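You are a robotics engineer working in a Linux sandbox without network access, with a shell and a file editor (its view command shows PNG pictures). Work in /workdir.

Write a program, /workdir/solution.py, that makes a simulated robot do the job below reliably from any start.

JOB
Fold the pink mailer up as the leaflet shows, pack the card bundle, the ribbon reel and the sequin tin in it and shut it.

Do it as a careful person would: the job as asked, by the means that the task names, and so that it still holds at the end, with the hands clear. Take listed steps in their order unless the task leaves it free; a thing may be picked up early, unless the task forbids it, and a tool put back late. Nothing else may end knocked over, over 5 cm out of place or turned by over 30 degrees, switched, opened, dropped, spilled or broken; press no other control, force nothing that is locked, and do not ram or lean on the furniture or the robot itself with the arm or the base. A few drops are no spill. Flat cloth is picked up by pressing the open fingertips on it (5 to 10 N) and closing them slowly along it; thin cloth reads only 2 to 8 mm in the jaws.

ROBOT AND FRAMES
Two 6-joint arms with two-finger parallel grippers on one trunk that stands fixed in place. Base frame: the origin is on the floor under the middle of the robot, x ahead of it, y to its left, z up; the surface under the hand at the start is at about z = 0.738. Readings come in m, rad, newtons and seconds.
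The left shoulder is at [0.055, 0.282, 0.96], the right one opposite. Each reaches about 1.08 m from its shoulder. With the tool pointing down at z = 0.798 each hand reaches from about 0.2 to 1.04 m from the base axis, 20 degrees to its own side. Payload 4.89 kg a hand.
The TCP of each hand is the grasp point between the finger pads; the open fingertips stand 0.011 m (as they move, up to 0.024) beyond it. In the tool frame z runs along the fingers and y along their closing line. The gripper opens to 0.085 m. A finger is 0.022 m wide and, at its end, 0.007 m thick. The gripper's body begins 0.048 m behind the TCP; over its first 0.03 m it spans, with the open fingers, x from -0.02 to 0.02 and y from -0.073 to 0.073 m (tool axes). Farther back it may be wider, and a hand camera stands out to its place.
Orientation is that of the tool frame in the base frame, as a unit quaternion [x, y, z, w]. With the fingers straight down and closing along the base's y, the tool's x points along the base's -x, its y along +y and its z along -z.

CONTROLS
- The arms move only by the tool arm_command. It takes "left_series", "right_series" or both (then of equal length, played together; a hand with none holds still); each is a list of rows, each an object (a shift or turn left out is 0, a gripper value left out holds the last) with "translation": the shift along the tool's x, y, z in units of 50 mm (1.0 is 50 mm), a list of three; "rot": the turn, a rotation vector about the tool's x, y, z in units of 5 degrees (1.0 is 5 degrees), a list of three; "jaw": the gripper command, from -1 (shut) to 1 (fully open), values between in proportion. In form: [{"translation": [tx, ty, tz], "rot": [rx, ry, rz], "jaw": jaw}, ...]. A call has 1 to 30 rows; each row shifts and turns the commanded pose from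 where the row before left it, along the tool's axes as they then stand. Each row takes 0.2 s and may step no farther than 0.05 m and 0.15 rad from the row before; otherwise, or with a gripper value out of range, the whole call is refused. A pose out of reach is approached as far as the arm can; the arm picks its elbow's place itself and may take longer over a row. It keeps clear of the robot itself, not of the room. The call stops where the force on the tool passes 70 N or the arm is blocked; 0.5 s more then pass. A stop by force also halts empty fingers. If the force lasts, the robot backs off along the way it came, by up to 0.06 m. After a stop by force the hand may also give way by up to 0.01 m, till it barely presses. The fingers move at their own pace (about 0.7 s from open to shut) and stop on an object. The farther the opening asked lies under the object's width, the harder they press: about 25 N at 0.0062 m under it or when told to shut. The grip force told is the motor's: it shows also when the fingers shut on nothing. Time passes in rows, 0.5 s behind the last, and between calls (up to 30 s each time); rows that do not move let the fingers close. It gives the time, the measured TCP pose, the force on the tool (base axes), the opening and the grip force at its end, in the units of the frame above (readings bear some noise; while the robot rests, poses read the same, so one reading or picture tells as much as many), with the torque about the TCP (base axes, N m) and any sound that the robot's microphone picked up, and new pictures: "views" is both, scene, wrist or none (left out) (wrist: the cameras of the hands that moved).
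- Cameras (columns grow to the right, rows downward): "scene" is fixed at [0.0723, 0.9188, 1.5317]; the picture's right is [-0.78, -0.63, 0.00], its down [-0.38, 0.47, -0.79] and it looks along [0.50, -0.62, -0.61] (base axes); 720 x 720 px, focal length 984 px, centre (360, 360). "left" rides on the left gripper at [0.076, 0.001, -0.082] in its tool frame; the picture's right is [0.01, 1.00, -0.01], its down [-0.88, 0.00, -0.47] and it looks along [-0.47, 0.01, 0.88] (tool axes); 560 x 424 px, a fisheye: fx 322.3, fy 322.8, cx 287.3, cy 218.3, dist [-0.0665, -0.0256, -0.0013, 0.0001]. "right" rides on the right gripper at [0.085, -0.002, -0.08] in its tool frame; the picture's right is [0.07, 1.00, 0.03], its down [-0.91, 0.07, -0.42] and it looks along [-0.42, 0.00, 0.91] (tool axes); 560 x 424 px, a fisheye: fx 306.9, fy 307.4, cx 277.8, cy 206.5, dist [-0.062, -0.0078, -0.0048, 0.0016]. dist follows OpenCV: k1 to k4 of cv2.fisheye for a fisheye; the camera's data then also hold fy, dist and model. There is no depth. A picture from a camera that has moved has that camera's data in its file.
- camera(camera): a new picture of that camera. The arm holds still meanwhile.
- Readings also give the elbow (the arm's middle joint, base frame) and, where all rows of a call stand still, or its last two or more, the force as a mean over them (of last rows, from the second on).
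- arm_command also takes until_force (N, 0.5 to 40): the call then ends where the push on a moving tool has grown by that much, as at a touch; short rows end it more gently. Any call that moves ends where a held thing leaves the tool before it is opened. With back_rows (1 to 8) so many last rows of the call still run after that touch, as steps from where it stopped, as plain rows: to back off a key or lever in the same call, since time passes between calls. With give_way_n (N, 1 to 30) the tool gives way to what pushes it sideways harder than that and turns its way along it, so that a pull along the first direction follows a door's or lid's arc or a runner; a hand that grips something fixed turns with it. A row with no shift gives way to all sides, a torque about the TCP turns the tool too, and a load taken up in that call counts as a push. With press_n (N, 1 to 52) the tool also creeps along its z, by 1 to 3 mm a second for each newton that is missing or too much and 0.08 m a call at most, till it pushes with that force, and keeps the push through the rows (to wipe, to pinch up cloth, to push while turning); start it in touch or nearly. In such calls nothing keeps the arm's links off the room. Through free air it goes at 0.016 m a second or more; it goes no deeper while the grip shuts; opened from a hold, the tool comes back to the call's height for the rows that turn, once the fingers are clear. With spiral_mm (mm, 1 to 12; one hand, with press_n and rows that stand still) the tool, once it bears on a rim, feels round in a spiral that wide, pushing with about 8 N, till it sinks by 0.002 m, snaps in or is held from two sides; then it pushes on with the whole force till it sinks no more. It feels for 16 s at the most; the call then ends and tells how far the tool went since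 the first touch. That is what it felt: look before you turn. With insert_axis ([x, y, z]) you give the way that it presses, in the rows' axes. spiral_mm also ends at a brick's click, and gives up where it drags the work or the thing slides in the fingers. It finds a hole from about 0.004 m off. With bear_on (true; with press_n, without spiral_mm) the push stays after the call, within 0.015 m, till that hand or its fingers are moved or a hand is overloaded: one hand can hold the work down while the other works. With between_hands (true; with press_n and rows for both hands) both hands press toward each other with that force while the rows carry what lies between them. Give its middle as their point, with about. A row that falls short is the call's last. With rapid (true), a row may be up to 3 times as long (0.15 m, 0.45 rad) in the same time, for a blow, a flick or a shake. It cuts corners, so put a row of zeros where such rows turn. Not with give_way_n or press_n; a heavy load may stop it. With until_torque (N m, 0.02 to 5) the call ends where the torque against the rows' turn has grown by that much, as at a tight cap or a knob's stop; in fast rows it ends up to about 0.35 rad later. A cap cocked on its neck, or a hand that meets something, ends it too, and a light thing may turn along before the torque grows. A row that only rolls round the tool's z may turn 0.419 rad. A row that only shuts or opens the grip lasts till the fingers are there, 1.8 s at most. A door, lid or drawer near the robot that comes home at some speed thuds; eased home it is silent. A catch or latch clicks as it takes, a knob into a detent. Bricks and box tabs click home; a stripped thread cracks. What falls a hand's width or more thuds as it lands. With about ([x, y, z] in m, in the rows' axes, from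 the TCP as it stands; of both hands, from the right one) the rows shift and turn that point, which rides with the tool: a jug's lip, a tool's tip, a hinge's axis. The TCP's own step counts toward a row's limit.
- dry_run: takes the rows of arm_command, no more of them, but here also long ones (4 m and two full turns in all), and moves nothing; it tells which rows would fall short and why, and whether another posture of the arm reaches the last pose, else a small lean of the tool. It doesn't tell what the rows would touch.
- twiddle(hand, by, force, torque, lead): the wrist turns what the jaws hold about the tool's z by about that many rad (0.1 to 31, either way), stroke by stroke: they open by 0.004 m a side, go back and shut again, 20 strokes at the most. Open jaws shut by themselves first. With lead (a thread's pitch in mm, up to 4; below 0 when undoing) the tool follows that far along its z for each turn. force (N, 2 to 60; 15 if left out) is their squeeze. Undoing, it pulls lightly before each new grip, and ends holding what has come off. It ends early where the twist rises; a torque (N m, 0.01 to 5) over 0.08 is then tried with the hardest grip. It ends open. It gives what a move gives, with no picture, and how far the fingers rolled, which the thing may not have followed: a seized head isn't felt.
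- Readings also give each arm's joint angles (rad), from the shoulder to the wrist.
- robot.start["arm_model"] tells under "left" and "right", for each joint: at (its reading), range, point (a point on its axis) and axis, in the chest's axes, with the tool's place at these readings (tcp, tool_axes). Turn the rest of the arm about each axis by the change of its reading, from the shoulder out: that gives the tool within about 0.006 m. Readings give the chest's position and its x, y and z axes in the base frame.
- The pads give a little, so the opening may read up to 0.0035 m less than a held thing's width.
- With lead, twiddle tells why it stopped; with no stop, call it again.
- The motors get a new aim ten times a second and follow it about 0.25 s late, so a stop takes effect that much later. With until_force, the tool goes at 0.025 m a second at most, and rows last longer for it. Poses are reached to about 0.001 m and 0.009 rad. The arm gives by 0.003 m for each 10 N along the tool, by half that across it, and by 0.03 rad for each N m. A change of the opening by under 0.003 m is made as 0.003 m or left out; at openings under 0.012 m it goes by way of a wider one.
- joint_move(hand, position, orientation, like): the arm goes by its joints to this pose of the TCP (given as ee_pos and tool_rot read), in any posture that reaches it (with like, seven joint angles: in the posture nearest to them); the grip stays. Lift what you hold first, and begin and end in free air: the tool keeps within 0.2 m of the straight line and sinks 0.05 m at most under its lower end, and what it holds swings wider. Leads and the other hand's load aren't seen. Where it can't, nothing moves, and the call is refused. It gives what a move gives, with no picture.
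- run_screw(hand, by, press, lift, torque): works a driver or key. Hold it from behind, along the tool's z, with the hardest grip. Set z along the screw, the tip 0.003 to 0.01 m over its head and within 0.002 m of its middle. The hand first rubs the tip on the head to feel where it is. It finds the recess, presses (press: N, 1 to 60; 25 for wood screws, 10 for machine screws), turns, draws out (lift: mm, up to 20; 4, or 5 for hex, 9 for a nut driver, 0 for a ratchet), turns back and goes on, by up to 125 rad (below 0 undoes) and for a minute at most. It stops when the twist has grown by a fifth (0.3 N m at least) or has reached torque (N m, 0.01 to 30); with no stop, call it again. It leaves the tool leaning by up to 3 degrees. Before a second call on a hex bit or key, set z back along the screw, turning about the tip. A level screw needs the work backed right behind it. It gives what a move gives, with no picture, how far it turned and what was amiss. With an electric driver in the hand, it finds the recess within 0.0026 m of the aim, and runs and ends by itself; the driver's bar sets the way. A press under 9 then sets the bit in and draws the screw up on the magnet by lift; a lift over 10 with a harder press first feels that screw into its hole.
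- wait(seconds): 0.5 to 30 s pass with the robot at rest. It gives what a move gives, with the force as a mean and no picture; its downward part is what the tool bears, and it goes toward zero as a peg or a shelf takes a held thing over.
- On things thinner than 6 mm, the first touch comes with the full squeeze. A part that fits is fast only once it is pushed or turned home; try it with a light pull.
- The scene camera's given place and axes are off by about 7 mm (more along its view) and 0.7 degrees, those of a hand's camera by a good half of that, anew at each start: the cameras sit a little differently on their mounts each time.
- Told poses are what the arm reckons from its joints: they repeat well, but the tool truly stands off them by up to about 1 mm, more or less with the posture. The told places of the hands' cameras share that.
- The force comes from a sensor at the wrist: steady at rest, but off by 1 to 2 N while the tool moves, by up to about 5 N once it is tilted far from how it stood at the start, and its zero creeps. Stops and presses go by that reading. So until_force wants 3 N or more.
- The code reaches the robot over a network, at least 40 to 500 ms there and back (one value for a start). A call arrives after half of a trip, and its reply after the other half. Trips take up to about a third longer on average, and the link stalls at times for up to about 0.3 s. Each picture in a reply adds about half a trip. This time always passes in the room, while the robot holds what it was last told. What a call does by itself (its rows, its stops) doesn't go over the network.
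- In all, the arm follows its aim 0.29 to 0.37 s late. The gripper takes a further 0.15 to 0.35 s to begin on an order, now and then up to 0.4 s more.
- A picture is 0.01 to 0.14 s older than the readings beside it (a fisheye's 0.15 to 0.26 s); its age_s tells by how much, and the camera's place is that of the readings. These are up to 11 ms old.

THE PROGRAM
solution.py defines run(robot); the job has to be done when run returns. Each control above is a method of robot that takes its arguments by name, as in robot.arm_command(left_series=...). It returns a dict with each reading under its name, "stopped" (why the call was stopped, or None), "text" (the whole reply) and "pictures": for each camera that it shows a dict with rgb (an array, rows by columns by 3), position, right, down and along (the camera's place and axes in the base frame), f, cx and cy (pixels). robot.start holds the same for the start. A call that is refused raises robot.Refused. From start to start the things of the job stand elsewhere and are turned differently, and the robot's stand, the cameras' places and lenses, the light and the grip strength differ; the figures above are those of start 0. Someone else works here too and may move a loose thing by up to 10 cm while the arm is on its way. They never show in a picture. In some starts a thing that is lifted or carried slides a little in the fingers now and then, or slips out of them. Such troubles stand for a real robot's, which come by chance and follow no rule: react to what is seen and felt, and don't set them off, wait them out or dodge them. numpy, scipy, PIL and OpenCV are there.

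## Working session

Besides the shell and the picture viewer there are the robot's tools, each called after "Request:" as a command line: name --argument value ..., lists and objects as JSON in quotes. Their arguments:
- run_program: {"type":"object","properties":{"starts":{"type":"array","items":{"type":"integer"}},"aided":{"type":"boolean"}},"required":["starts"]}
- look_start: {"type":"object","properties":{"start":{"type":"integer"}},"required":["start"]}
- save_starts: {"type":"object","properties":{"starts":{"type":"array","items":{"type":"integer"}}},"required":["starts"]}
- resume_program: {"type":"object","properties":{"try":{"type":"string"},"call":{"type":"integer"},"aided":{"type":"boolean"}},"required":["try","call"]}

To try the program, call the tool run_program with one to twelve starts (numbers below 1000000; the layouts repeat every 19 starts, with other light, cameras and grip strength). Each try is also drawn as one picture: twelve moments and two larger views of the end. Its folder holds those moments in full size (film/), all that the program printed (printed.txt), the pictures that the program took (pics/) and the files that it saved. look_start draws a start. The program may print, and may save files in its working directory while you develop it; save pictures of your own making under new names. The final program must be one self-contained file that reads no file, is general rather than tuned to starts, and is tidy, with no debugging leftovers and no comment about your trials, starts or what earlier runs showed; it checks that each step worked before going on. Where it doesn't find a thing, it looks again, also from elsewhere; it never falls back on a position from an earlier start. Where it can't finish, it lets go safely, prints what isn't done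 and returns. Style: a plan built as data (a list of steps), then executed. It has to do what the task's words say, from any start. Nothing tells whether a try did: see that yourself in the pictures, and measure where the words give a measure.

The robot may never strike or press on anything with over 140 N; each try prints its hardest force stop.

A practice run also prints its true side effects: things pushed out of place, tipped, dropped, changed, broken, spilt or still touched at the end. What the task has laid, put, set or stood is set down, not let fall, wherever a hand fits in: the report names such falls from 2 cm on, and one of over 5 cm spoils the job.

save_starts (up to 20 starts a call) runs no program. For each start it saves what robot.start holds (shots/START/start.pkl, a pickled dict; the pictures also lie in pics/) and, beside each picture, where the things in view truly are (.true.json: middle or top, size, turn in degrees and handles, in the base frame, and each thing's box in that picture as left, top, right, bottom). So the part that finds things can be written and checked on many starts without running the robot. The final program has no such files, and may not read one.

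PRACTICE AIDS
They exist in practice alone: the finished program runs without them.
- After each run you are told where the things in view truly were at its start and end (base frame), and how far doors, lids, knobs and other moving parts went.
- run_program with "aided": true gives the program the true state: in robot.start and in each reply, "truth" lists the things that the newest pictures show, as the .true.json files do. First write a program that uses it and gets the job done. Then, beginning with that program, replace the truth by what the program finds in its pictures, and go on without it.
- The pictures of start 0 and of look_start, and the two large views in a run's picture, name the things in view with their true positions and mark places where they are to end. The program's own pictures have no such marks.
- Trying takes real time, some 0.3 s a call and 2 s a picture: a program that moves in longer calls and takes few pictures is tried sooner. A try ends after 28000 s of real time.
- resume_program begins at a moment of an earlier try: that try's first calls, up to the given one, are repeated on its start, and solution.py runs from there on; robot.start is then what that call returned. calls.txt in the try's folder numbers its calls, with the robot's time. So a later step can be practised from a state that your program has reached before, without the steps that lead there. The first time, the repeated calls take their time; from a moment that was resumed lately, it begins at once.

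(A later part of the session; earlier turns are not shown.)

View /tmp/a.png

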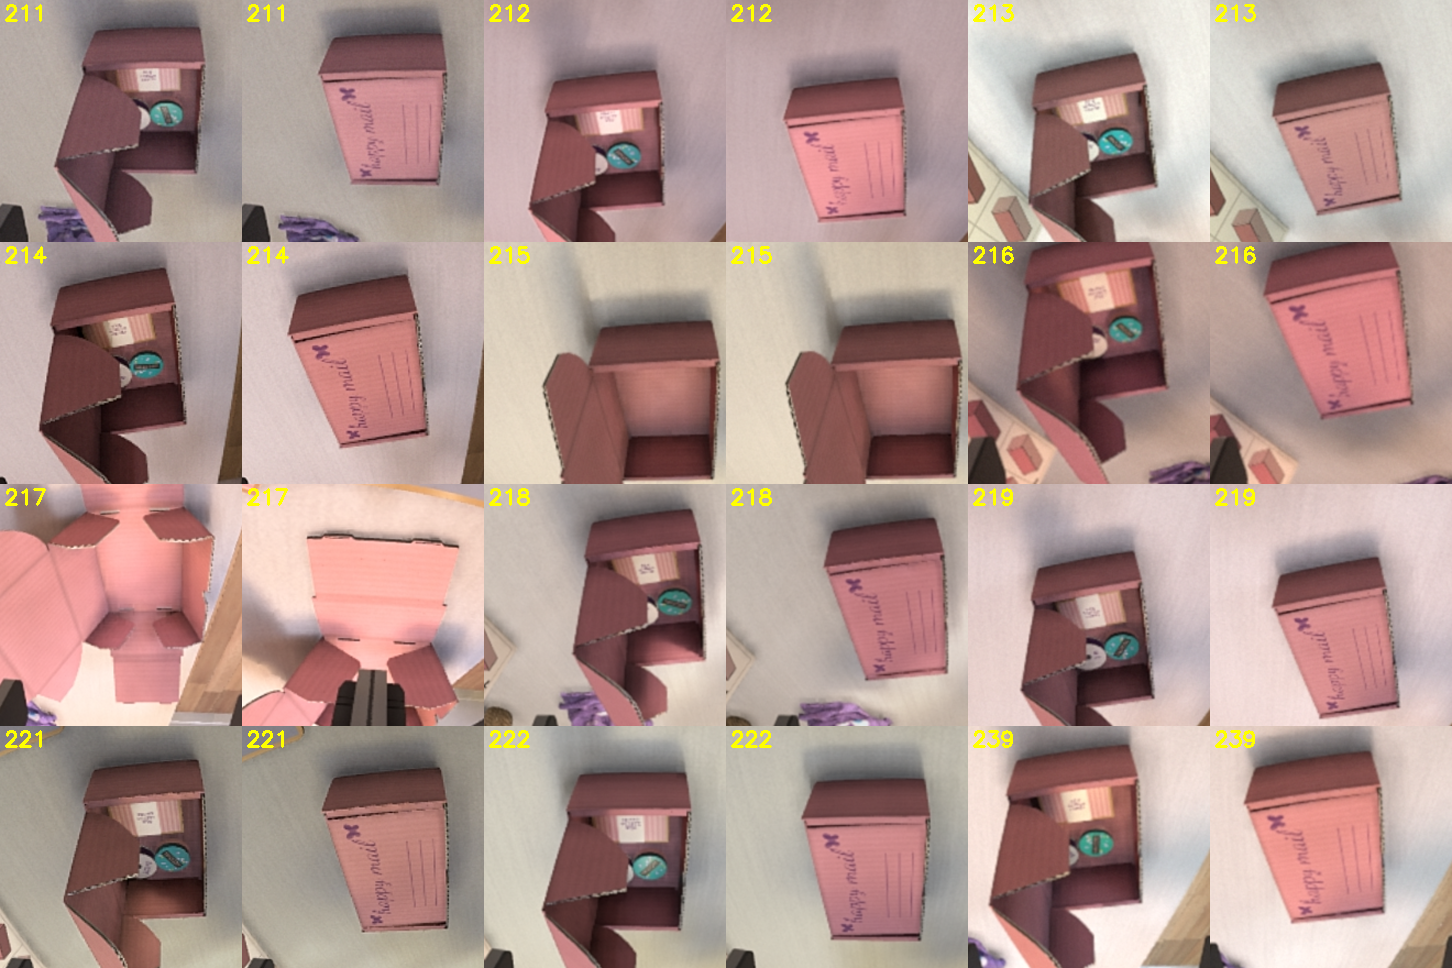

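Request:
run_program --starts '[215,217,223,224,225,226,227,228,229,230,231,232]' --aided true

```text
start 215: the program ran to its end; ended at 800 s after 241 calls; force stops 0; side effects: none; picture: runs/085_start215/film.png
truly, at the start (base frame, m): pink mailer middle [0.759, 0.197, 0.736], turned -49.0 degrees; card bundle middle [0.807, -0.258, 0.75], turned 98.0 degrees; pink mailer inside top [0.762, 0.2, 0.737], turned -49.0 degrees; ribbon reel middle [0.798, -0.156, 0.749], turned 10.0 degrees; sequin tin middle [0.792, -0.072, 0.749], turned 93.0 degrees; pink mailer left outer wall middle [0.67, 0.301, 0.736], turned to 0.0 degrees (shut 90.0, open 0.0); pink mailer left wall top middle [0.643, 0.332, 0.736], turned to 0.0 degrees (shut 90.0, open 0.0); pink mailer left front ear middle [0.604, 0.227, 0.736], turned to -0.0 degrees (shut 90.0, open 0.0); pink mailer left inner wall middle [0.617, 0.362, 0.736], turned to 0.0 degrees (shut 90.0, open 0.0); pink mailer left back ear middle [0.753, 0.355, 0.736], turned to 0.0 degrees (shut 90.0, open 0.0); pink mailer front wall middle [0.684, 0.132, 0.736], turned to 0.0 degrees (shut 90.0, open 0.0); pink mailer back wall middle [0.835, 0.262, 0.736], turned to -0.0 degrees (shut 90.0, open 0.0); pink mailer left lid wing middle [0.833, 0.415, 0.736], turned to 0.0 degrees (shut 90.0, open 0.0); gift board middle [0.806, -0.187, 0.738], turned -169.0 degrees; pink mailer right front ear middle [0.765, 0.04, 0.736], turned to -0.0 degrees (shut 90.0, open 0.0); pink mailer lid middle [0.909, 0.327, 0.736], turned to -0.0 degrees (shut 90.0, open 0.0)
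truly, at the end (base frame, m): pink mailer right wall top middle [0.744, 0.128, 0.811], turned to 93.3 degrees (shut 90.0, open 0.0); pink mailer left wall top middle [0.728, 0.319, 0.811], turned to 94.0 degrees (shut 90.0, open 0.0); pink mailer right lid wing middle [0.744, 0.139, 0.78], turned to 96.0 degrees (shut 90.0, open 0.0); pink mailer right outer wall middle [0.744, 0.125, 0.774], turned to 89.7 degrees (shut 90.0, open 0.0); pink mailer right inner wall middle [0.744, 0.132, 0.774], turned to 86.1 degrees (shut 90.0, open 0.0); pink mailer left lid wing middle [0.73, 0.307, 0.781], turned to 97.1 degrees (shut 90.0, open 0.0); pink mailer left outer wall middle [0.728, 0.322, 0.774], turned to 89.7 degrees (shut 90.0, open 0.0); pink mailer left inner wall middle [0.729, 0.315, 0.774], turned to 85.5 degrees (shut 90.0, open 0.0); pink mailer lid middle [0.736, 0.224, 0.809], turned to 91.2 degrees (shut 90.0, open 0.0); pink mailer front wall middle [0.674, 0.218, 0.773], turned to 89.4 degrees (shut 90.0, open 0.0); pink mailer back wall middle [0.798, 0.228, 0.774], turned to 91.0 degrees (shut 90.0, open 0.0); gift board middle [0.806, -0.187, 0.738], turned -169.0 degrees
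truly, parts that move: pink mailer left outer wall turns from 90 (shut) to 0 (open) degrees: 0 at the start, 0 to 93.9 on the way, 89.7 at the end; pink mailer left wall top turns from 90 (shut) to 0 (open) degrees: 0 at the start, 0 to 99.4 on the way, 94 at the end; pink mailer left front ear turns from 90 (shut) to 0 (open) degrees: -0 at the start, -0 to 149.1 on the way, 89.6 at the end; pink mailer left inner wall turns from 90 (shut) to 0 (open) degrees: 0 at the start, 0 to 101.1 on the way, 85.5 at the end; pink mailer left back ear turns from 90 (shut) to 0 (open) degrees: 0 at the start, -2.1 to 154.1 on the way, 89.6 at the end; pink mailer front wall turns from 90 (shut) to 0 (open) degrees: 0 at the start, 0 to 124.1 on the way, 89.4 at the end; pink mailer back wall turns from 90 (shut) to 0 (open) degrees: -0 at the start, -0 to 136 on the way, 91 at the end; pink mailer left lid wing turns from 90 (shut) to 0 (open) degrees: 0 at the start, -0.7 to 165.5 on the way, 97.1 at the end

start 217: the program ran to its end; ended at 805 s after 231 calls; force stops 0; side effects: none; picture: runs/085_start217/film.png
truly, at the start (base frame, m): pink mailer middle [0.469, 0.07, 0.74], turned -79.0 degrees; card bundle middle [0.516, -0.324, 0.753], turned -117.0 degrees; pink mailer inside top [0.473, 0.071, 0.742], turned -79.0 degrees; ribbon reel middle [0.424, -0.329, 0.754], turned 4.0 degrees; sequin tin middle [0.338, -0.295, 0.754], turned -88.0 degrees; pink mailer back wall middle [0.562, 0.087, 0.74], turned to -0.0 degrees (shut 90.0, open 0.0); pink mailer right back ear middle [0.583, -0.031, 0.74], turned to 0.0 degrees (shut 90.0, open 0.0); pink mailer lid middle [0.653, 0.105, 0.74], turned to -0.0 degrees (shut 90.0, open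 0.0); pink mailer right lid wing middle [0.674, -0.007, 0.74], turned to 0.0 degrees (shut 90.0, open 0.0); pink mailer right outer wall middle [0.494, -0.061, 0.74], turned to -0.0 degrees (shut 90.0, open 0.0); succulent middle [0.654, -0.473, 0.787], turned 73.0 degrees; pink mailer left back ear middle [0.538, 0.205, 0.74], turned to 0.0 degrees (shut 90.0, open 0.0); pink mailer right wall top middle [0.501, -0.1, 0.74], turned to 0.0 degrees (shut 90.0, open 0.0); gift board middle [0.449, -0.323, 0.742], turned -95.0 degrees; pink mailer left lid wing middle [0.632, 0.216, 0.74], turned to 0.0 degrees (shut 90.0, open 0.0); pink mailer front wall middle [0.377, 0.052, 0.74], turned to 0.0 degrees (shut 90.0, open 0.0)
truly, at the end (base frame, m): pink mailer right wall top middle [0.529, -0.016, 0.813], turned to 92.1 degrees (shut 90.0, open 0.0); pink mailer left wall top middle [0.488, 0.168, 0.813], turned to 92.7 degrees (shut 90.0, open 0.0); pink mailer right lid wing middle [0.528, -0.004, 0.784], turned to 97.3 degrees (shut 90.0, open 0.0); pink mailer right outer wall middle [0.53, -0.019, 0.777], turned to 89.6 degrees (shut 90.0, open 0.0); pink mailer right inner wall middle [0.528, -0.012, 0.777], turned to 87.3 degrees (shut 90.0, open 0.0); pink mailer left lid wing middle [0.492, 0.157, 0.784], turned to 96.9 degrees (shut 90.0, open 0.0); pink mailer left outer wall middle [0.487, 0.171, 0.777], turned to 89.6 degrees (shut 90.0, open 0.0); pink mailer left inner wall middle [0.489, 0.164, 0.777], turned to 86.7 degrees (shut 90.0, open 0.0); pink mailer lid middle [0.509, 0.076, 0.811], turned to 91.3 degrees (shut 90.0, open 0.0); pink mailer front wall middle [0.451, 0.063, 0.776], turned to 89.3 degrees (shut 90.0, open 0.0); pink mailer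 back wall middle [0.565, 0.089, 0.777], turned to 91.0 degrees (shut 90.0, open 0.0); gift board middle [0.449, -0.323, 0.742], turned -95.0 degrees
truly, parts that move: pink mailer back wall turns from 90 (shut) to 0 (open) degrees: -0 at the start, -0 to 134.8 on the way, 91 at the end; pink mailer right back ear turns from 90 (shut) to 0 (open) degrees: 0 at the start, -0.8 to 156.3 on the way, 89.5 at the end; pink mailer lid turns from 90 (shut) to 0 (open) degrees: -0 at the start, -6.4 to 91.3 on the way, 91.3 at the end; pink mailer right lid wing turns from 90 (shut) to 0 (open) degrees: 0 at the start, -0.6 to 164.8 on the way, 97.3 at the end; pink mailer right outer wall turns from 90 (shut) to 0 (open) degrees: -0 at the start, -0 to 93.7 on the way, 89.6 at the end; pink mailer left back ear turns from 90 (shut) to 0 (open) degrees: 0 at the start, -0.8 to 150.7 on the way, 89.6 at the end; pink mailer right wall top turns from 90 (shut) to 0 (open) degrees: 0 at the start, 0 to 99.1 on the way, 92.1 at the end; pink mailer left lid wing turns from 90 (shut) to 0 (open) degrees: 0 at the start, -0.5 to 164.3 on the way, 96.9 at the end

start 223: the program ran to its end; ended at 868 s after 255 calls; force stops 0; side effects: none; picture: runs/085_start223/film.png
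truly, at the start (base frame, m): pink mailer middle [0.395, 0.271, 0.75], turned -69.0 degrees; card bundle middle [0.564, -0.06, 0.763], turned -156.0 degrees; pink mailer inside top [0.399, 0.273, 0.751], turned -69.0 degrees; ribbon reel middle [0.655, -0.066, 0.763], turned 161.0 degrees; sequin tin middle [0.733, -0.036, 0.763], turned 161.0 degrees; pink mailer left lid wing middle [0.535, 0.441, 0.75], turned to 0.0 degrees (shut 90.0, open 0.0); pink mailer left back ear middle [0.442, 0.416, 0.75], turned to 0.0 degrees (shut 90.0, open 0.0); pink mailer lid middle [0.574, 0.34, 0.75], turned to -0.0 degrees (shut 90.0, open 0.0); pink mailer back wall middle [0.486, 0.306, 0.75], turned to -0.0 degrees (shut 90.0, open 0.0); spray bottle middle [0.836, -0.217, 0.883], turned 107.0 degrees; succulent middle [0.6, -0.299, 0.8], turned -47.0 degrees; pink mailer left outer wall middle [0.349, 0.391, 0.75], turned to 0.0 degrees (shut 90.0, open 0.0); pink mailer tuck flap middle [0.659, 0.373, 0.75], turned to -0.0 degrees (shut 90.0, open 0.0); pink mailer left wall top middle [0.336, 0.426, 0.75], turned to 0.0 degrees (shut 90.0, open 0.0); gift board middle [0.64, -0.045, 0.751], turned 107.0 degrees; pink mailer right lid wing middle [0.613, 0.239, 0.75], turned to 0.0 degrees (shut 90.0, open 0.0)
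truly, at the end (base frame, m): pink mailer right wall top middle [0.623, 0.254, 0.817], turned to 91.9 degrees (shut 90.0, open 0.0); pink mailer left wall top middle [0.584, 0.431, 0.817], turned to 92.9 degrees (shut 90.0, open 0.0); pink mailer right lid wing middle [0.622, 0.264, 0.79], turned to 96.3 degrees (shut 90.0, open 0.0); pink mailer right outer wall middle [0.624, 0.25, 0.784], turned to 89.6 degrees (shut 90.0, open 0.0); pink mailer right inner wall middle [0.623, 0.257, 0.784], turned to 87.5 degrees (shut 90.0, open 0.0); pink mailer left lid wing middle [0.588, 0.421, 0.79], turned to 96.2 degrees (shut 90.0, open 0.0); pink mailer left outer wall middle [0.583, 0.435, 0.784], turned to 89.6 degrees (shut 90.0, open 0.0); pink mailer left inner wall middle [0.585, 0.428, 0.784], turned to 86.5 degrees (shut 90.0, open 0.0); pink mailer lid middle [0.604, 0.343, 0.815], turned to 91.2 degrees (shut 90.0, open 0.0); pink mailer front wall middle [0.542, 0.329, 0.783], turned to 89.4 degrees (shut 90.0, open 0.0); pink mailer back wall middle [0.664, 0.356, 0.784], turned to 91.0 degrees (shut 90.0, open 0.0); gift board middle [0.64, -0.045, 0.751], turned 107.0 degrees; purple t-shirt middle [0.601, 0.782, 0.779], its own corners (two of the hem, then the upper outer ends) [[0.677, 0.806, 0.75], [0.609, 0.78, 0.75], [0.529, 0.864, 0.749], [0.674, 0.721, 0.749]], the middle of its top edge [0.515, 0.783, 0.753], 20% lying open; leaflet middle [0.907, 0.34, 0.881], turned -82.0 degrees
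truly, parts that move: pink mailer left lid wing turns from 90 (shut) to 0 (open) degrees: 0 at the start, -0.7 to 163.3 on the way, 96.2 at the end; pink mailer left back ear turns from 90 (shut) to 0 (open) degrees: 0 at the start, -1 to 155.7 on the way, 89.6 at the end; pink mailer lid turns from 90 (shut) to 0 (open) degrees: -0 at the start, -7.1 to 91.2 on the way, 91.2 at the end; pink mailer back wall turns from 90 (shut) to 0 (open) degrees: -0 at the start, -0 to 134.9 on the way, 91 at the end; pink mailer left outer wall turns from 90 (shut) to 0 (open) degrees: 0 at the start, 0 to 93.7 on the way, 89.6 at the end; pink mailer tuck flap turns from 90 (shut) to 0 (open) degrees: -0 at the start, -0 to 113.9 on the way, 88.4 at the end; pink mailer left wall top turns from 90 (shut) to 0 (open) degrees: 0 at the start, 0 to 99.4 on the way, 92.9 at the end; pink mailer right lid wing turns from 90 (shut) to 0 (open) degrees: 0 at the start, 0 to 163.4 on the way, 96.3 at the end
Could not pack the sequin tin: stopped in row 15 (right hand): the held thing left the tool; the commanded pose is now the measured one

start 224: the program ran to its end; ended at 778 s after 228 calls; force stops 0; side effects: none; picture: runs/085_start224/film.png
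truly, at the start (base frame, m): pink mailer middle [0.504, 0.094, 0.739], turned -90.0 degrees; card bundle middle [0.706, -0.159, 0.752], turned -104.0 degrees; pink mailer inside top [0.509, 0.094, 0.74], turned -90.0 degrees; ribbon reel middle [0.586, -0.272, 0.752], turned -3.0 degrees; sequin tin middle [0.614, -0.202, 0.752], turned 159.0 degrees; pink mailer left back ear middle [0.6, 0.219, 0.739], turned to 0.0 degrees (shut 90.0, open 0.0); pink mailer back wall middle [0.601, 0.093, 0.739], turned to -0.0 degrees (shut 90.0, open 0.0); pink mailer left outer wall middle [0.505, 0.23, 0.739], turned to 0.0 degrees (shut 90.0, open 0.0); pink mailer left lid wing middle [0.697, 0.209, 0.739], turned to 0.0 degrees (shut 90.0, open 0.0); pink mailer left wall top middle [0.506, 0.268, 0.739], turned to 0.0 degrees (shut 90.0, open 0.0); spray bottle middle [0.855, -0.37, 0.872], turned 133.0 degrees; pink mailer lid middle [0.696, 0.093, 0.739], turned to 0.0 degrees (shut 90.0, open 0.0); pink mailer left inner wall middle [0.506, 0.306, 0.739], turned to 0.0 degrees (shut 90.0, open 0.0); pink mailer left front ear middle [0.41, 0.221, 0.739], turned to -0.0 degrees (shut 90.0, open 0.0); pink mailer front wall middle [0.408, 0.095, 0.739], turned to 0.0 degrees (shut 90.0, open 0.0); gift board middle [0.644, -0.21, 0.74], turned -43.0 degrees
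truly, at the end (base frame, m): pink mailer right wall top middle [0.512, 0.0, 0.808], turned to 92.9 degrees (shut 90.0, open 0.0); pink mailer left wall top middle [0.512, 0.197, 0.808], turned to 94.2 degrees (shut 90.0, open 0.0); pink mailer right lid wing middle [0.513, 0.012, 0.78], turned to 98.4 degrees (shut 90.0, open 0.0); pink mailer right outer wall middle [0.512, -0.003, 0.774], turned to 89.6 degrees (shut 90.0, open 0.0); pink mailer right inner wall middle [0.512, 0.004, 0.773], turned to 86.6 degrees (shut 90.0, open 0.0); pink mailer left lid wing middle [0.513, 0.186, 0.78], turned to 96.1 degrees (shut 90.0, open 0.0); pink mailer left outer wall middle [0.512, 0.2, 0.774], turned to 89.6 degrees (shut 90.0, open 0.0); pink mailer left inner wall middle [0.512, 0.193, 0.773], turned to 85.1 degrees (shut 90.0, open 0.0); pink mailer lid middle [0.512, 0.099, 0.806], turned to 91.1 degrees (shut 90.0, open 0.0); pink mailer front wall middle [0.45, 0.099, 0.773], turned to 89.3 degrees (shut 90.0, open 0.0); pink mailer tuck flap middle [0.453, 0.099, 0.772], turned to 88.6 degrees (shut 90.0, open 0.0); pink mailer back wall middle [0.573, 0.099, 0.773], turned to 91.1 degrees (shut 90.0, open 0.0); gift board middle [0.644, -0.207, 0.74], turned -42.0 degrees
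truly, parts that move: pink mailer left back ear turns from 90 (shut) to 0 (open) degrees: 0 at the start, 0 to 152.9 on the way, 89.5 at the end; pink mailer back wall turns from 90 (shut) to 0 (open) degrees: -0 at the start, -0 to 133.7 on the way, 91.1 at the end; pink mailer left outer wall turns from 90 (shut) to 0 (open) degrees: 0 at the start, 0 to 93.5 on the way, 89.6 at the end; pink mailer left lid wing turns from 90 (shut) to 0 (open) degrees: 0 at the start, -0.8 to 163.1 on the way, 96.1 at the end; pink mailer left wall top turns from 90 (shut) to 0 (open) degrees: 0 at the start, 0 to 99.4 on the way, 94.2 at the end; pink mailer lid turns from 90 (shut) to 0 (open) degrees: 0 at the start, -8.1 to 91.2 on the way, 91.1 at the end; pink mailer left inner wall turns from 90 (shut) to 0 (open) degrees: 0 at the start, 0 to 109.1 on the way, 85.1 at the end; pink mailer left front ear turns from 90 (shut) to 0 (open) degrees: -0 at the start, -0 to 149.9 on the way, 89.5 at the end
Could not pack the sequin tin: the sequin tin is not in the jaws

start 225: the program ran to its end; ended at 820 s after 245 calls; force stops 0; side effects: none; picture: runs/085_start225/film.png
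truly, at the start (base frame, m): pink mailer middle [0.507, 0.2, 0.746], turned -71.0 degrees; card bundle middle [0.655, -0.055, 0.759], turned 82.0 degrees; pink mailer inside top [0.511, 0.201, 0.747], turned -71.0 degrees; ribbon reel middle [0.72, -0.134, 0.76], turned 19.0 degrees; sequin tin middle [0.779, -0.162, 0.759], turned -41.0 degrees; pink mailer left lid wing middle [0.647, 0.363, 0.746], turned to 0.0 degrees (shut 90.0, open 0.0); pink mailer lid middle [0.682, 0.259, 0.746], turned to -0.0 degrees (shut 90.0, open 0.0); pink mailer tuck flap middle [0.765, 0.287, 0.746], turned to -0.0 degrees (shut 90.0, open 0.0); pink mailer back wall middle [0.596, 0.23, 0.746], turned to -0.0 degrees (shut 90.0, open 0.0); pink mailer left back ear middle [0.556, 0.341, 0.746], turned to 0.0 degrees (shut 90.0, open 0.0); pink mailer right lid wing middle [0.718, 0.156, 0.746], turned to 0.0 degrees (shut 90.0, open 0.0); leaflet middle [0.944, 0.413, 0.877], turned -78.0 degrees; pink mailer right back ear middle [0.632, 0.117, 0.746], turned to 0.0 degrees (shut 90.0, open 0.0); pink mailer left outer wall middle [0.465, 0.322, 0.746], turned to -0.0 degrees (shut 90.0, open 0.0); gift board middle [0.705, -0.113, 0.748], turned 41.0 degrees; pink mailer left wall top middle [0.453, 0.358, 0.746], turned to 0.0 degrees (shut 90.0, open 0.0)
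truly, at the end (base frame, m): pink mailer right wall top middle [0.635, 0.214, 0.814], turned to 91.9 degrees (shut 90.0, open 0.0); pink mailer left wall top middle [0.606, 0.396, 0.814], turned to 93.8 degrees (shut 90.0, open 0.0); pink mailer right lid wing middle [0.634, 0.225, 0.787], turned to 96.1 degrees (shut 90.0, open 0.0); pink mailer right outer wall middle [0.635, 0.211, 0.781], turned to 89.6 degrees (shut 90.0, open 0.0); pink mailer right inner wall middle [0.634, 0.218, 0.781], turned to 87.5 degrees (shut 90.0, open 0.0); pink mailer left lid wing middle [0.609, 0.385, 0.787], turned to 97.1 degrees (shut 90.0, open 0.0); pink mailer left outer wall middle [0.605, 0.4, 0.781], turned to 89.6 degrees (shut 90.0, open 0.0); pink mailer left inner wall middle [0.606, 0.393, 0.78], turned to 85.6 degrees (shut 90.0, open 0.0); pink mailer lid middle [0.621, 0.305, 0.812], turned to 91.3 degrees (shut 90.0, open 0.0); pink mailer front wall middle [0.562, 0.296, 0.78], turned to 89.3 degrees (shut 90.0, open 0.0); gift board middle [0.705, -0.113, 0.748], turned 41.0 degrees; purple t-shirt middle [0.683, 0.763, 0.776], its own corners (two of the hem, then the upper outer ends) [[0.76, 0.778, 0.746], [0.69, 0.76, 0.746], [0.62, 0.853, 0.746], [0.747, 0.694, 0.746]], the middle of its top edge [0.597, 0.773, 0.749], 20% lying open; leaflet middle [0.944, 0.413, 0.877], turned -78.0 degrees
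truly, parts that move: pink mailer left lid wing turns from 90 (shut) to 0 (open) degrees: 0 at the start, -0.7 to 165.5 on the way, 97.1 at the end; pink mailer lid turns from 90 (shut) to 0 (open) degrees: -0 at the start, -5.4 to 91.3 on the way, 91.3 at the end; pink mailer tuck flap turns from 90 (shut) to 0 (open) degrees: -0 at the start, -0 to 114.9 on the way, 88.3 at the end; pink mailer back wall turns from 90 (shut) to 0 (open) degrees: -0 at the start, -0 to 134.3 on the way, 91 at the end; pink mailer left back ear turns from 90 (shut) to 0 (open) degrees: 0 at the start, -0.2 to 154.4 on the way, 89.5 at the end; pink mailer right lid wing turns from 90 (shut) to 0 (open) degrees: 0 at the start, -0.9 to 163.1 on the way, 96.1 at the end; pink mailer right back ear turns from 90 (shut) to 0 (open) degrees: 0 at the start, -0.2 to 155.6 on the way, 89.5 at the end; pink mailer left outer wall turns from 90 (shut) to 0 (open) degrees: -0 at the start, -0 to 93.7 on the way, 89.6 at the end

start 226: the program ran to its end; ended at 724 s after 234 calls; force stops 0; side effects: none; picture: runs/085_start226/film.png
truly, at the start (base frame, m): pink mailer middle [0.65, 0.255, 0.746], turned -105.0 degrees; card bundle middle [0.633, -0.109, 0.758], turned -4.0 degrees; pink mailer inside top [0.655, 0.254, 0.747], turned -105.0 degrees; ribbon reel middle [0.704, -0.177, 0.758], turned -29.0 degrees; sequin tin middle [0.728, -0.243, 0.759], turned -137.0 degrees; pink mailer front wall middle [0.555, 0.281, 0.746], turned to 0.0 degrees (shut 90.0, open 0.0); pink mailer right front ear middle [0.522, 0.154, 0.746], turned to -0.0 degrees (shut 90.0, open 0.0); pink mailer right outer wall middle [0.614, 0.119, 0.746], turned to 0.0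 degrees (shut 90.0, open 0.0); pink mailer right wall top middle [0.604, 0.082, 0.746], turned to 0.0 degrees (shut 90.0, open 0.0); pink mailer left front ear middle [0.59, 0.407, 0.746], turned to -0.0 degrees (shut 90.0, open 0.0); pink mailer back wall middle [0.746, 0.229, 0.746], turned to -0.0 degrees (shut 90.0, open 0.0); pink mailer left outer wall middle [0.687, 0.391, 0.746], turned to 0.0 degrees (shut 90.0, open 0.0); pink mailer right inner wall middle [0.594, 0.045, 0.746], turned to 0.0 degrees (shut 90.0, open 0.0); pink mailer right back ear middle [0.711, 0.103, 0.746], turned to 0.0 degrees (shut 90.0, open 0.0); gift board middle [0.686, -0.174, 0.747], turned 39.0 degrees; pink mailer left wall top middle [0.697, 0.428, 0.746], turned to 0.0 degrees (shut 90.0, open 0.0)
truly, at the end (base frame, m): pink mailer right wall top middle [0.68, 0.177, 0.816], turned to 92.0 degrees (shut 90.0, open 0.0); pink mailer left wall top middle [0.634, 0.377, 0.816], turned to 94.0 degrees (shut 90.0, open 0.0); pink mailer right lid wing middle [0.678, 0.187, 0.787], turned to 94.8 degrees (shut 90.0, open 0.0); pink mailer right outer wall middle [0.68, 0.174, 0.781], turned to 89.6 degrees (shut 90.0, open 0.0); pink mailer right inner wall middle [0.679, 0.181, 0.781], turned to 87.4 degrees (shut 90.0, open 0.0); pink mailer left lid wing middle [0.637, 0.367, 0.787], turned to 95.4 degrees (shut 90.0, open 0.0); pink mailer left outer wall middle [0.633, 0.38, 0.781], turned to 89.6 degrees (shut 90.0, open 0.0); pink mailer left inner wall middle [0.635, 0.373, 0.781], turned to 85.4 degrees (shut 90.0, open 0.0); pink mailer lid middle [0.657, 0.277, 0.814], turned to 91.1 degrees (shut 90.0, open 0.0); pink mailer front wall middle [0.594, 0.262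, 0.781], turned to 89.3 degrees (shut 90.0, open 0.0); pink mailer back wall middle [0.719, 0.291, 0.781], turned to 91.0 degrees (shut 90.0, open 0.0); gift board middle [0.686, -0.174, 0.747], turned 39.0 degrees; purple t-shirt middle [0.762, 0.765, 0.776], its own corners (two of the hem, then the upper outer ends) [[0.837, 0.79, 0.746], [0.77, 0.763, 0.746], [0.69, 0.848, 0.745], [0.834, 0.705, 0.745]], the middle of its top edge [0.675, 0.766, 0.749], 20% lying open
truly, parts that move: pink mailer front wall turns from 90 (shut) to 0 (open) degrees: 0 at the start, 0 to 132.7 on the way, 89.3 at the end; pink mailer right front ear turns from 90 (shut) to 0 (open) degrees: -0 at the start, -0 to 155.8 on the way, 89.6 at the end; pink mailer right outer wall turns from 90 (shut) to 0 (open) degrees: 0 at the start, 0 to 93.1 on the way, 89.6 at the end; pink mailer right wall top turns from 90 (shut) to 0 (open) degrees: 0 at the start, 0 to 99.3 on the way, 92 at the end; pink mailer left front ear turns from 90 (shut) to 0 (open) degrees: -0 at the start, -0 to 151.5 on the way, 89.6 at the end; pink mailer back wall turns from 90 (shut) to 0 (open) degrees: -0 at the start, -0 to 135.9 on the way, 91 at the end; pink mailer left outer wall turns from 90 (shut) to 0 (open) degrees: 0 at the start, 0 to 93.9 on the way, 89.6 at the end; pink mailer right inner wall turns from 90 (shut) to 0 (open) degrees: 0 at the start, 0 to 106.5 on the way, 87.4 at the end

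start 227: the program ran to its end; ended at 795 s after 243 calls; force stops 0; side effects: none; picture: runs/085_start227/film.png
truly, at the start (base frame, m): pink mailer middle [0.514, 0.072, 0.741], turned -60.0 degrees; card bundle middle [0.381, -0.342, 0.754], turned 20.0 degrees; pink mailer inside top [0.518, 0.074, 0.743], turned -60.0 degrees; ribbon reel middle [0.481, -0.284, 0.755], turned 174.0 degrees; sequin tin middle [0.549, -0.317, 0.755], turned -80.0 degrees; pink mailer back wall middle [0.597, 0.121, 0.741], turned to -0.0 degrees (shut 90.0, open 0.0); mug middle [0.715, -0.477, 0.788], turned 125.0 degrees; pink mailer left back ear middle [0.537, 0.221, 0.741], turned to 0.0 degrees (shut 90.0, open 0.0); pink mailer left outer wall middle [0.449, 0.183, 0.741], turned to -0.0 degrees (shut 90.0, open 0.0); pink mailer lid middle [0.679, 0.169, 0.741], turned to -0.0 degrees (shut 90.0, open 0.0); pink mailer right back ear middle [0.655, 0.02, 0.741], turned to 0.0 degrees (shut 90.0, open 0.0); pink mailer front wall middle [0.431, 0.024, 0.741], turned to 0.0 degrees (shut 90.0, open 0.0); pink mailer left wall top middle [0.429, 0.217, 0.741], turned to 0.0 degrees (shut 90.0, open 0.0); pink mailer right outer wall middle [0.579, -0.039, 0.741], turned to -0.0 degrees (shut 90.0, open 0.0); pink mailer left lid wing middle [0.624, 0.263, 0.741], turned to 0.0 degrees (shut 90.0, open 0.0); pink mailer left front ear middle [0.374, 0.125, 0.741], turned to -0.0 degrees (shut 90.0, open 0.0)
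truly, at the end (base frame, m): pink mailer right wall top middle [0.554, -0.012, 0.813], turned to 93.6 degrees (shut 90.0, open 0.0); pink mailer left wall top middle [0.512, 0.162, 0.813], turned to 93.6 degrees (shut 90.0, open 0.0); pink mailer right lid wing middle [0.552, -0.001, 0.784], turned to 96.6 degrees (shut 90.0, open 0.0); pink mailer right outer wall middle [0.555, -0.015, 0.777], turned to 89.6 degrees (shut 90.0, open 0.0); pink mailer right inner wall middle [0.553, -0.008, 0.777], turned to 85.8 degrees (shut 90.0, open 0.0); pink mailer left lid wing middle [0.516, 0.152, 0.784], turned to 96.3 degrees (shut 90.0, open 0.0); pink mailer left outer wall middle [0.511, 0.165, 0.777], turned to 89.6 degrees (shut 90.0, open 0.0); pink mailer left inner wall middle [0.513, 0.158, 0.777], turned to 85.8 degrees (shut 90.0, open 0.0); pink mailer lid middle [0.533, 0.075, 0.811], turned to 91.2 degrees (shut 90.0, open 0.0); pink mailer front wall middle [0.474, 0.061, 0.777], turned to 89.3 degrees (shut 90.0, open 0.0); pink mailer back wall middle [0.591, 0.089, 0.777], turned to 91.1 degrees (shut 90.0, open 0.0); gift board middle [0.462, -0.314, 0.743], turned 100.0 degrees; leaflet middle [0.939, -0.053, 0.872], turned -93.0 degrees
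truly, parts that move: pink mailer back wall turns from 90 (shut) to 0 (open) degrees: -0 at the start, -0 to 135.2 on the way, 91.1 at the end; pink mailer left back ear turns from 90 (shut) to 0 (open) degrees: 0 at the start, -1.2 to 152.2 on the way, 89.5 at the end; pink mailer left outer wall turns from 90 (shut) to 0 (open) degrees: -0 at the start, -0 to 93.2 on the way, 89.6 at the end; pink mailer lid turns from 90 (shut) to 0 (open) degrees: -0 at the start, -6.3 to 91.2 on the way, 91.2 at the end; pink mailer right back ear turns from 90 (shut) to 0 (open) degrees: 0 at the start, -1.2 to 157.3 on the way, 89.5 at the end; pink mailer front wall turns from 90 (shut) to 0 (open) degrees: 0 at the start, 0 to 122.3 on the way, 89.3 at the end; pink mailer left wall top turns from 90 (shut) to 0 (open) degrees: 0 at the start, -0.1 to 99.6 on the way, 93.6 at the end; pink mailer right outer wall turns from 90 (shut) to 0 (open) degrees: -0 at the start, -0 to 93.4 on the way, 89.6 at the end
Could not pack the ribbon reel: the ribbon reel is not in the jaws

start 228: the program ran to its end; ended at 764 s after 238 calls; force stops 1, the hardest at 70 N; side effects: none; picture: runs/085_start228/film.png
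truly, at the start (base frame, m): pink mailer middle [0.604, 0.19, 0.739], turned -88.0 degrees; card bundle middle [0.778, -0.031, 0.751], turned 53.0 degrees; pink mailer inside top [0.609, 0.19, 0.741], turned -88.0 degrees; ribbon reel middle [0.815, -0.127, 0.751], turned 34.0 degrees; sequin tin middle [0.805, -0.198, 0.752], turned -122.0 degrees; mug middle [0.685, -0.416, 0.789], turned -142.0 degrees; pink mailer left back ear middle [0.694, 0.32, 0.739], turned to 0.0 degrees (shut 90.0, open 0.0); pink mailer back wall middle [0.7, 0.193, 0.739], turned to -0.0 degrees (shut 90.0, open 0.0); pink mailer left lid wing middle [0.789, 0.31, 0.739], turned to 0.0 degrees (shut 90.0, open 0.0); pink mailer left outer wall middle [0.599, 0.323, 0.739], turned to 0.0 degrees (shut 90.0, open 0.0); pink mailer lid middle [0.793, 0.196, 0.739], turned to -0.0 degrees (shut 90.0, open 0.0); pink mailer left wall top middle [0.598, 0.358, 0.739], turned to 0.0 degrees (shut 90.0, open 0.0); pink mailer left inner wall middle [0.597, 0.392, 0.739], turned to 0.0 degrees (shut 90.0, open 0.0); gift board middle [0.798, -0.107, 0.74], turned 12.0 degrees; pink mailer right inner wall middle [0.611, -0.012, 0.739], turned to 0.0 degrees (shut 90.0, open 0.0); pink mailer left front ear middle [0.506, 0.313, 0.739], turned to -0.0 degrees (shut 90.0, open 0.0)
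truly, at the end (base frame, m): pink mailer middle [0.612, 0.194, 0.739], turned -88.0 degrees; pink mailer right wall top middle [0.615, 0.095, 0.802], turned to 92.4 degrees (shut 90.0, open 0.0); pink mailer left wall top middle [0.608, 0.293, 0.802], turned to 93.8 degrees (shut 90.0, open 0.0); pink mailer right lid wing middle [0.616, 0.106, 0.776], turned to 94.9 degrees (shut 90.0, open 0.0); pink mailer right outer wall middle [0.616, 0.092, 0.771], turned to 89.6 degrees (shut 90.0, open 0.0); pink mailer right inner wall middle [0.615, 0.099, 0.771], turned to 87.0 degrees (shut 90.0, open 0.0); pink mailer left lid wing middle [0.61, 0.282, 0.777], turned to 96.6 degrees (shut 90.0, open 0.0); pink mailer left outer wall middle [0.608, 0.296, 0.771], turned to 89.6 degrees (shut 90.0, open 0.0); pink mailer left inner wall middle [0.608, 0.289, 0.77], turned to 85.6 degrees (shut 90.0, open 0.0); pink mailer lid middle [0.612, 0.194, 0.799], turned to 91.1 degrees (shut 90.0, open 0.0); pink mailer front wall middle [0.547, 0.192, 0.77], turned to 89.4 degrees (shut 90.0, open 0.0); pink mailer tuck flap middle [0.55, 0.192, 0.769], turned to 88.5 degrees (shut 90.0, open 0.0); pink mailer back wall middle [0.675, 0.196, 0.771], turned to 91.0 degrees (shut 90.0, open 0.0); gift board middle [0.798, -0.107, 0.74], turned 12.0 degrees
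truly, parts that move: pink mailer left back ear turns from 90 (shut) to 0 (open) degrees: 0 at the start, -1.2 to 157.7 on the way, 89.6 at the end; pink mailer back wall turns from 90 (shut) to 0 (open) degrees: -0 at the start, -0 to 135.1 on the way, 91 at the end; pink mailer left lid wing turns from 90 (shut) to 0 (open) degrees: 0 at the start, -0.5 to 163.8 on the way, 96.6 at the end; pink mailer left outer wall turns from 90 (shut) to 0 (open) degrees: 0 at the start, 0 to 93.9 on the way, 89.6 at the end; pink mailer lid turns from 90 (shut) to 0 (open) degrees: -0 at the start, -6.1 to 91.1 on the way, 91.1 at the end; pink mailer left wall top turns from 90 (shut) to 0 (open) degrees: 0 at the start, 0 to 99.3 on the way, 93.8 at the end; pink mailer left inner wall turns from 90 (shut) to 0 (open) degrees: 0 at the start, 0 to 109.9 on the way, 85.6 at the end; pink mailer right inner wall turns from 90 (shut) to 0 (open) degrees: 0 at the start, 0 to 110.2 on the way, 87 at the end
Could not raise the front wall: stopped in row 8 (left hand): the force on the tool passed its limit at 70 N (the readings are from after the stop); the commanded pose is now the measured one

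start 229: the program ran to its end; ended at 783 s after 223 calls; force stops 0; side effects: none; picture: runs/085_start229/film.png
truly, at the start (base frame, m): pink mailer middle [0.638, 0.174, 0.732], turned -88.0 degrees; card bundle middle [0.943, -0.098, 0.745], turned 109.0 degrees; pink mailer inside top [0.642, 0.175, 0.734], turned -88.0 degrees; ribbon reel middle [0.853, -0.16, 0.745], turned -77.0 degrees; sequin tin middle [0.769, -0.195, 0.746], turned -14.0 degrees; mug middle [0.82, -0.369, 0.777], turned 90.0 degrees; pink mailer left front ear middle [0.54, 0.289, 0.732], turned to -0.0 degrees (shut 90.0, open 0.0); pink mailer front wall middle [0.544, 0.171, 0.732], turned to 0.0 degrees (shut 90.0, open 0.0); pink mailer left outer wall middle [0.633, 0.299, 0.732], turned to 0.0 degrees (shut 90.0, open 0.0); pink mailer left wall top middle [0.631, 0.334, 0.732], turned to 0.0 degrees (shut 90.0, open 0.0); pink mailer left inner wall middle [0.63, 0.368, 0.732], turned to 0.0 degrees (shut 90.0, open 0.0); pink mailer left back ear middle [0.726, 0.296, 0.732], turned to 0.0 degrees (shut 90.0, open 0.0); gift board middle [0.854, -0.13, 0.734], turned -66.0 degrees; pink mailer right front ear middle [0.549, 0.053, 0.732], turned to -0.0 degrees (shut 90.0, open 0.0); pink mailer back wall middle [0.732, 0.178, 0.732], turned to -0.0 degrees (shut 90.0, open 0.0); pink mailer right outer wall middle [0.643, 0.05, 0.732], turned to 0.0 degrees (shut 90.0, open 0.0)
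truly, at the end (base frame, m): pink mailer right wall top middle [0.648, 0.087, 0.795], turned to 92.3 degrees (shut 90.0, open 0.0); pink mailer left wall top middle [0.642, 0.268, 0.795], turned to 94.0 degrees (shut 90.0, open 0.0); pink mailer right lid wing middle [0.649, 0.098, 0.77], turned to 97.2 degrees (shut 90.0, open 0.0); pink mailer right outer wall middle [0.648, 0.084, 0.764], turned to 89.6 degrees (shut 90.0, open 0.0); pink mailer right inner wall middle [0.648, 0.091, 0.764], turned to 87.1 degrees (shut 90.0, open 0.0); pink mailer left lid wing middle [0.643, 0.258, 0.77], turned to 94.2 degrees (shut 90.0, open 0.0); pink mailer left outer wall middle [0.642, 0.271, 0.764], turned to 89.6 degrees (shut 90.0, open 0.0); pink mailer left inner wall middle [0.642, 0.264, 0.764], turned to 85.4 degrees (shut 90.0, open 0.0); pink mailer lid middle [0.645, 0.178, 0.793], turned to 91.1 degrees (shut 90.0, open 0.0); pink mailer front wall middle [0.581, 0.175, 0.763], turned to 89.3 degrees (shut 90.0, open 0.0); pink mailer back wall middle [0.707, 0.18, 0.764], turned to 91.1 degrees (shut 90.0, open 0.0); gift board middle [0.854, -0.13, 0.734], turned -66.0 degrees
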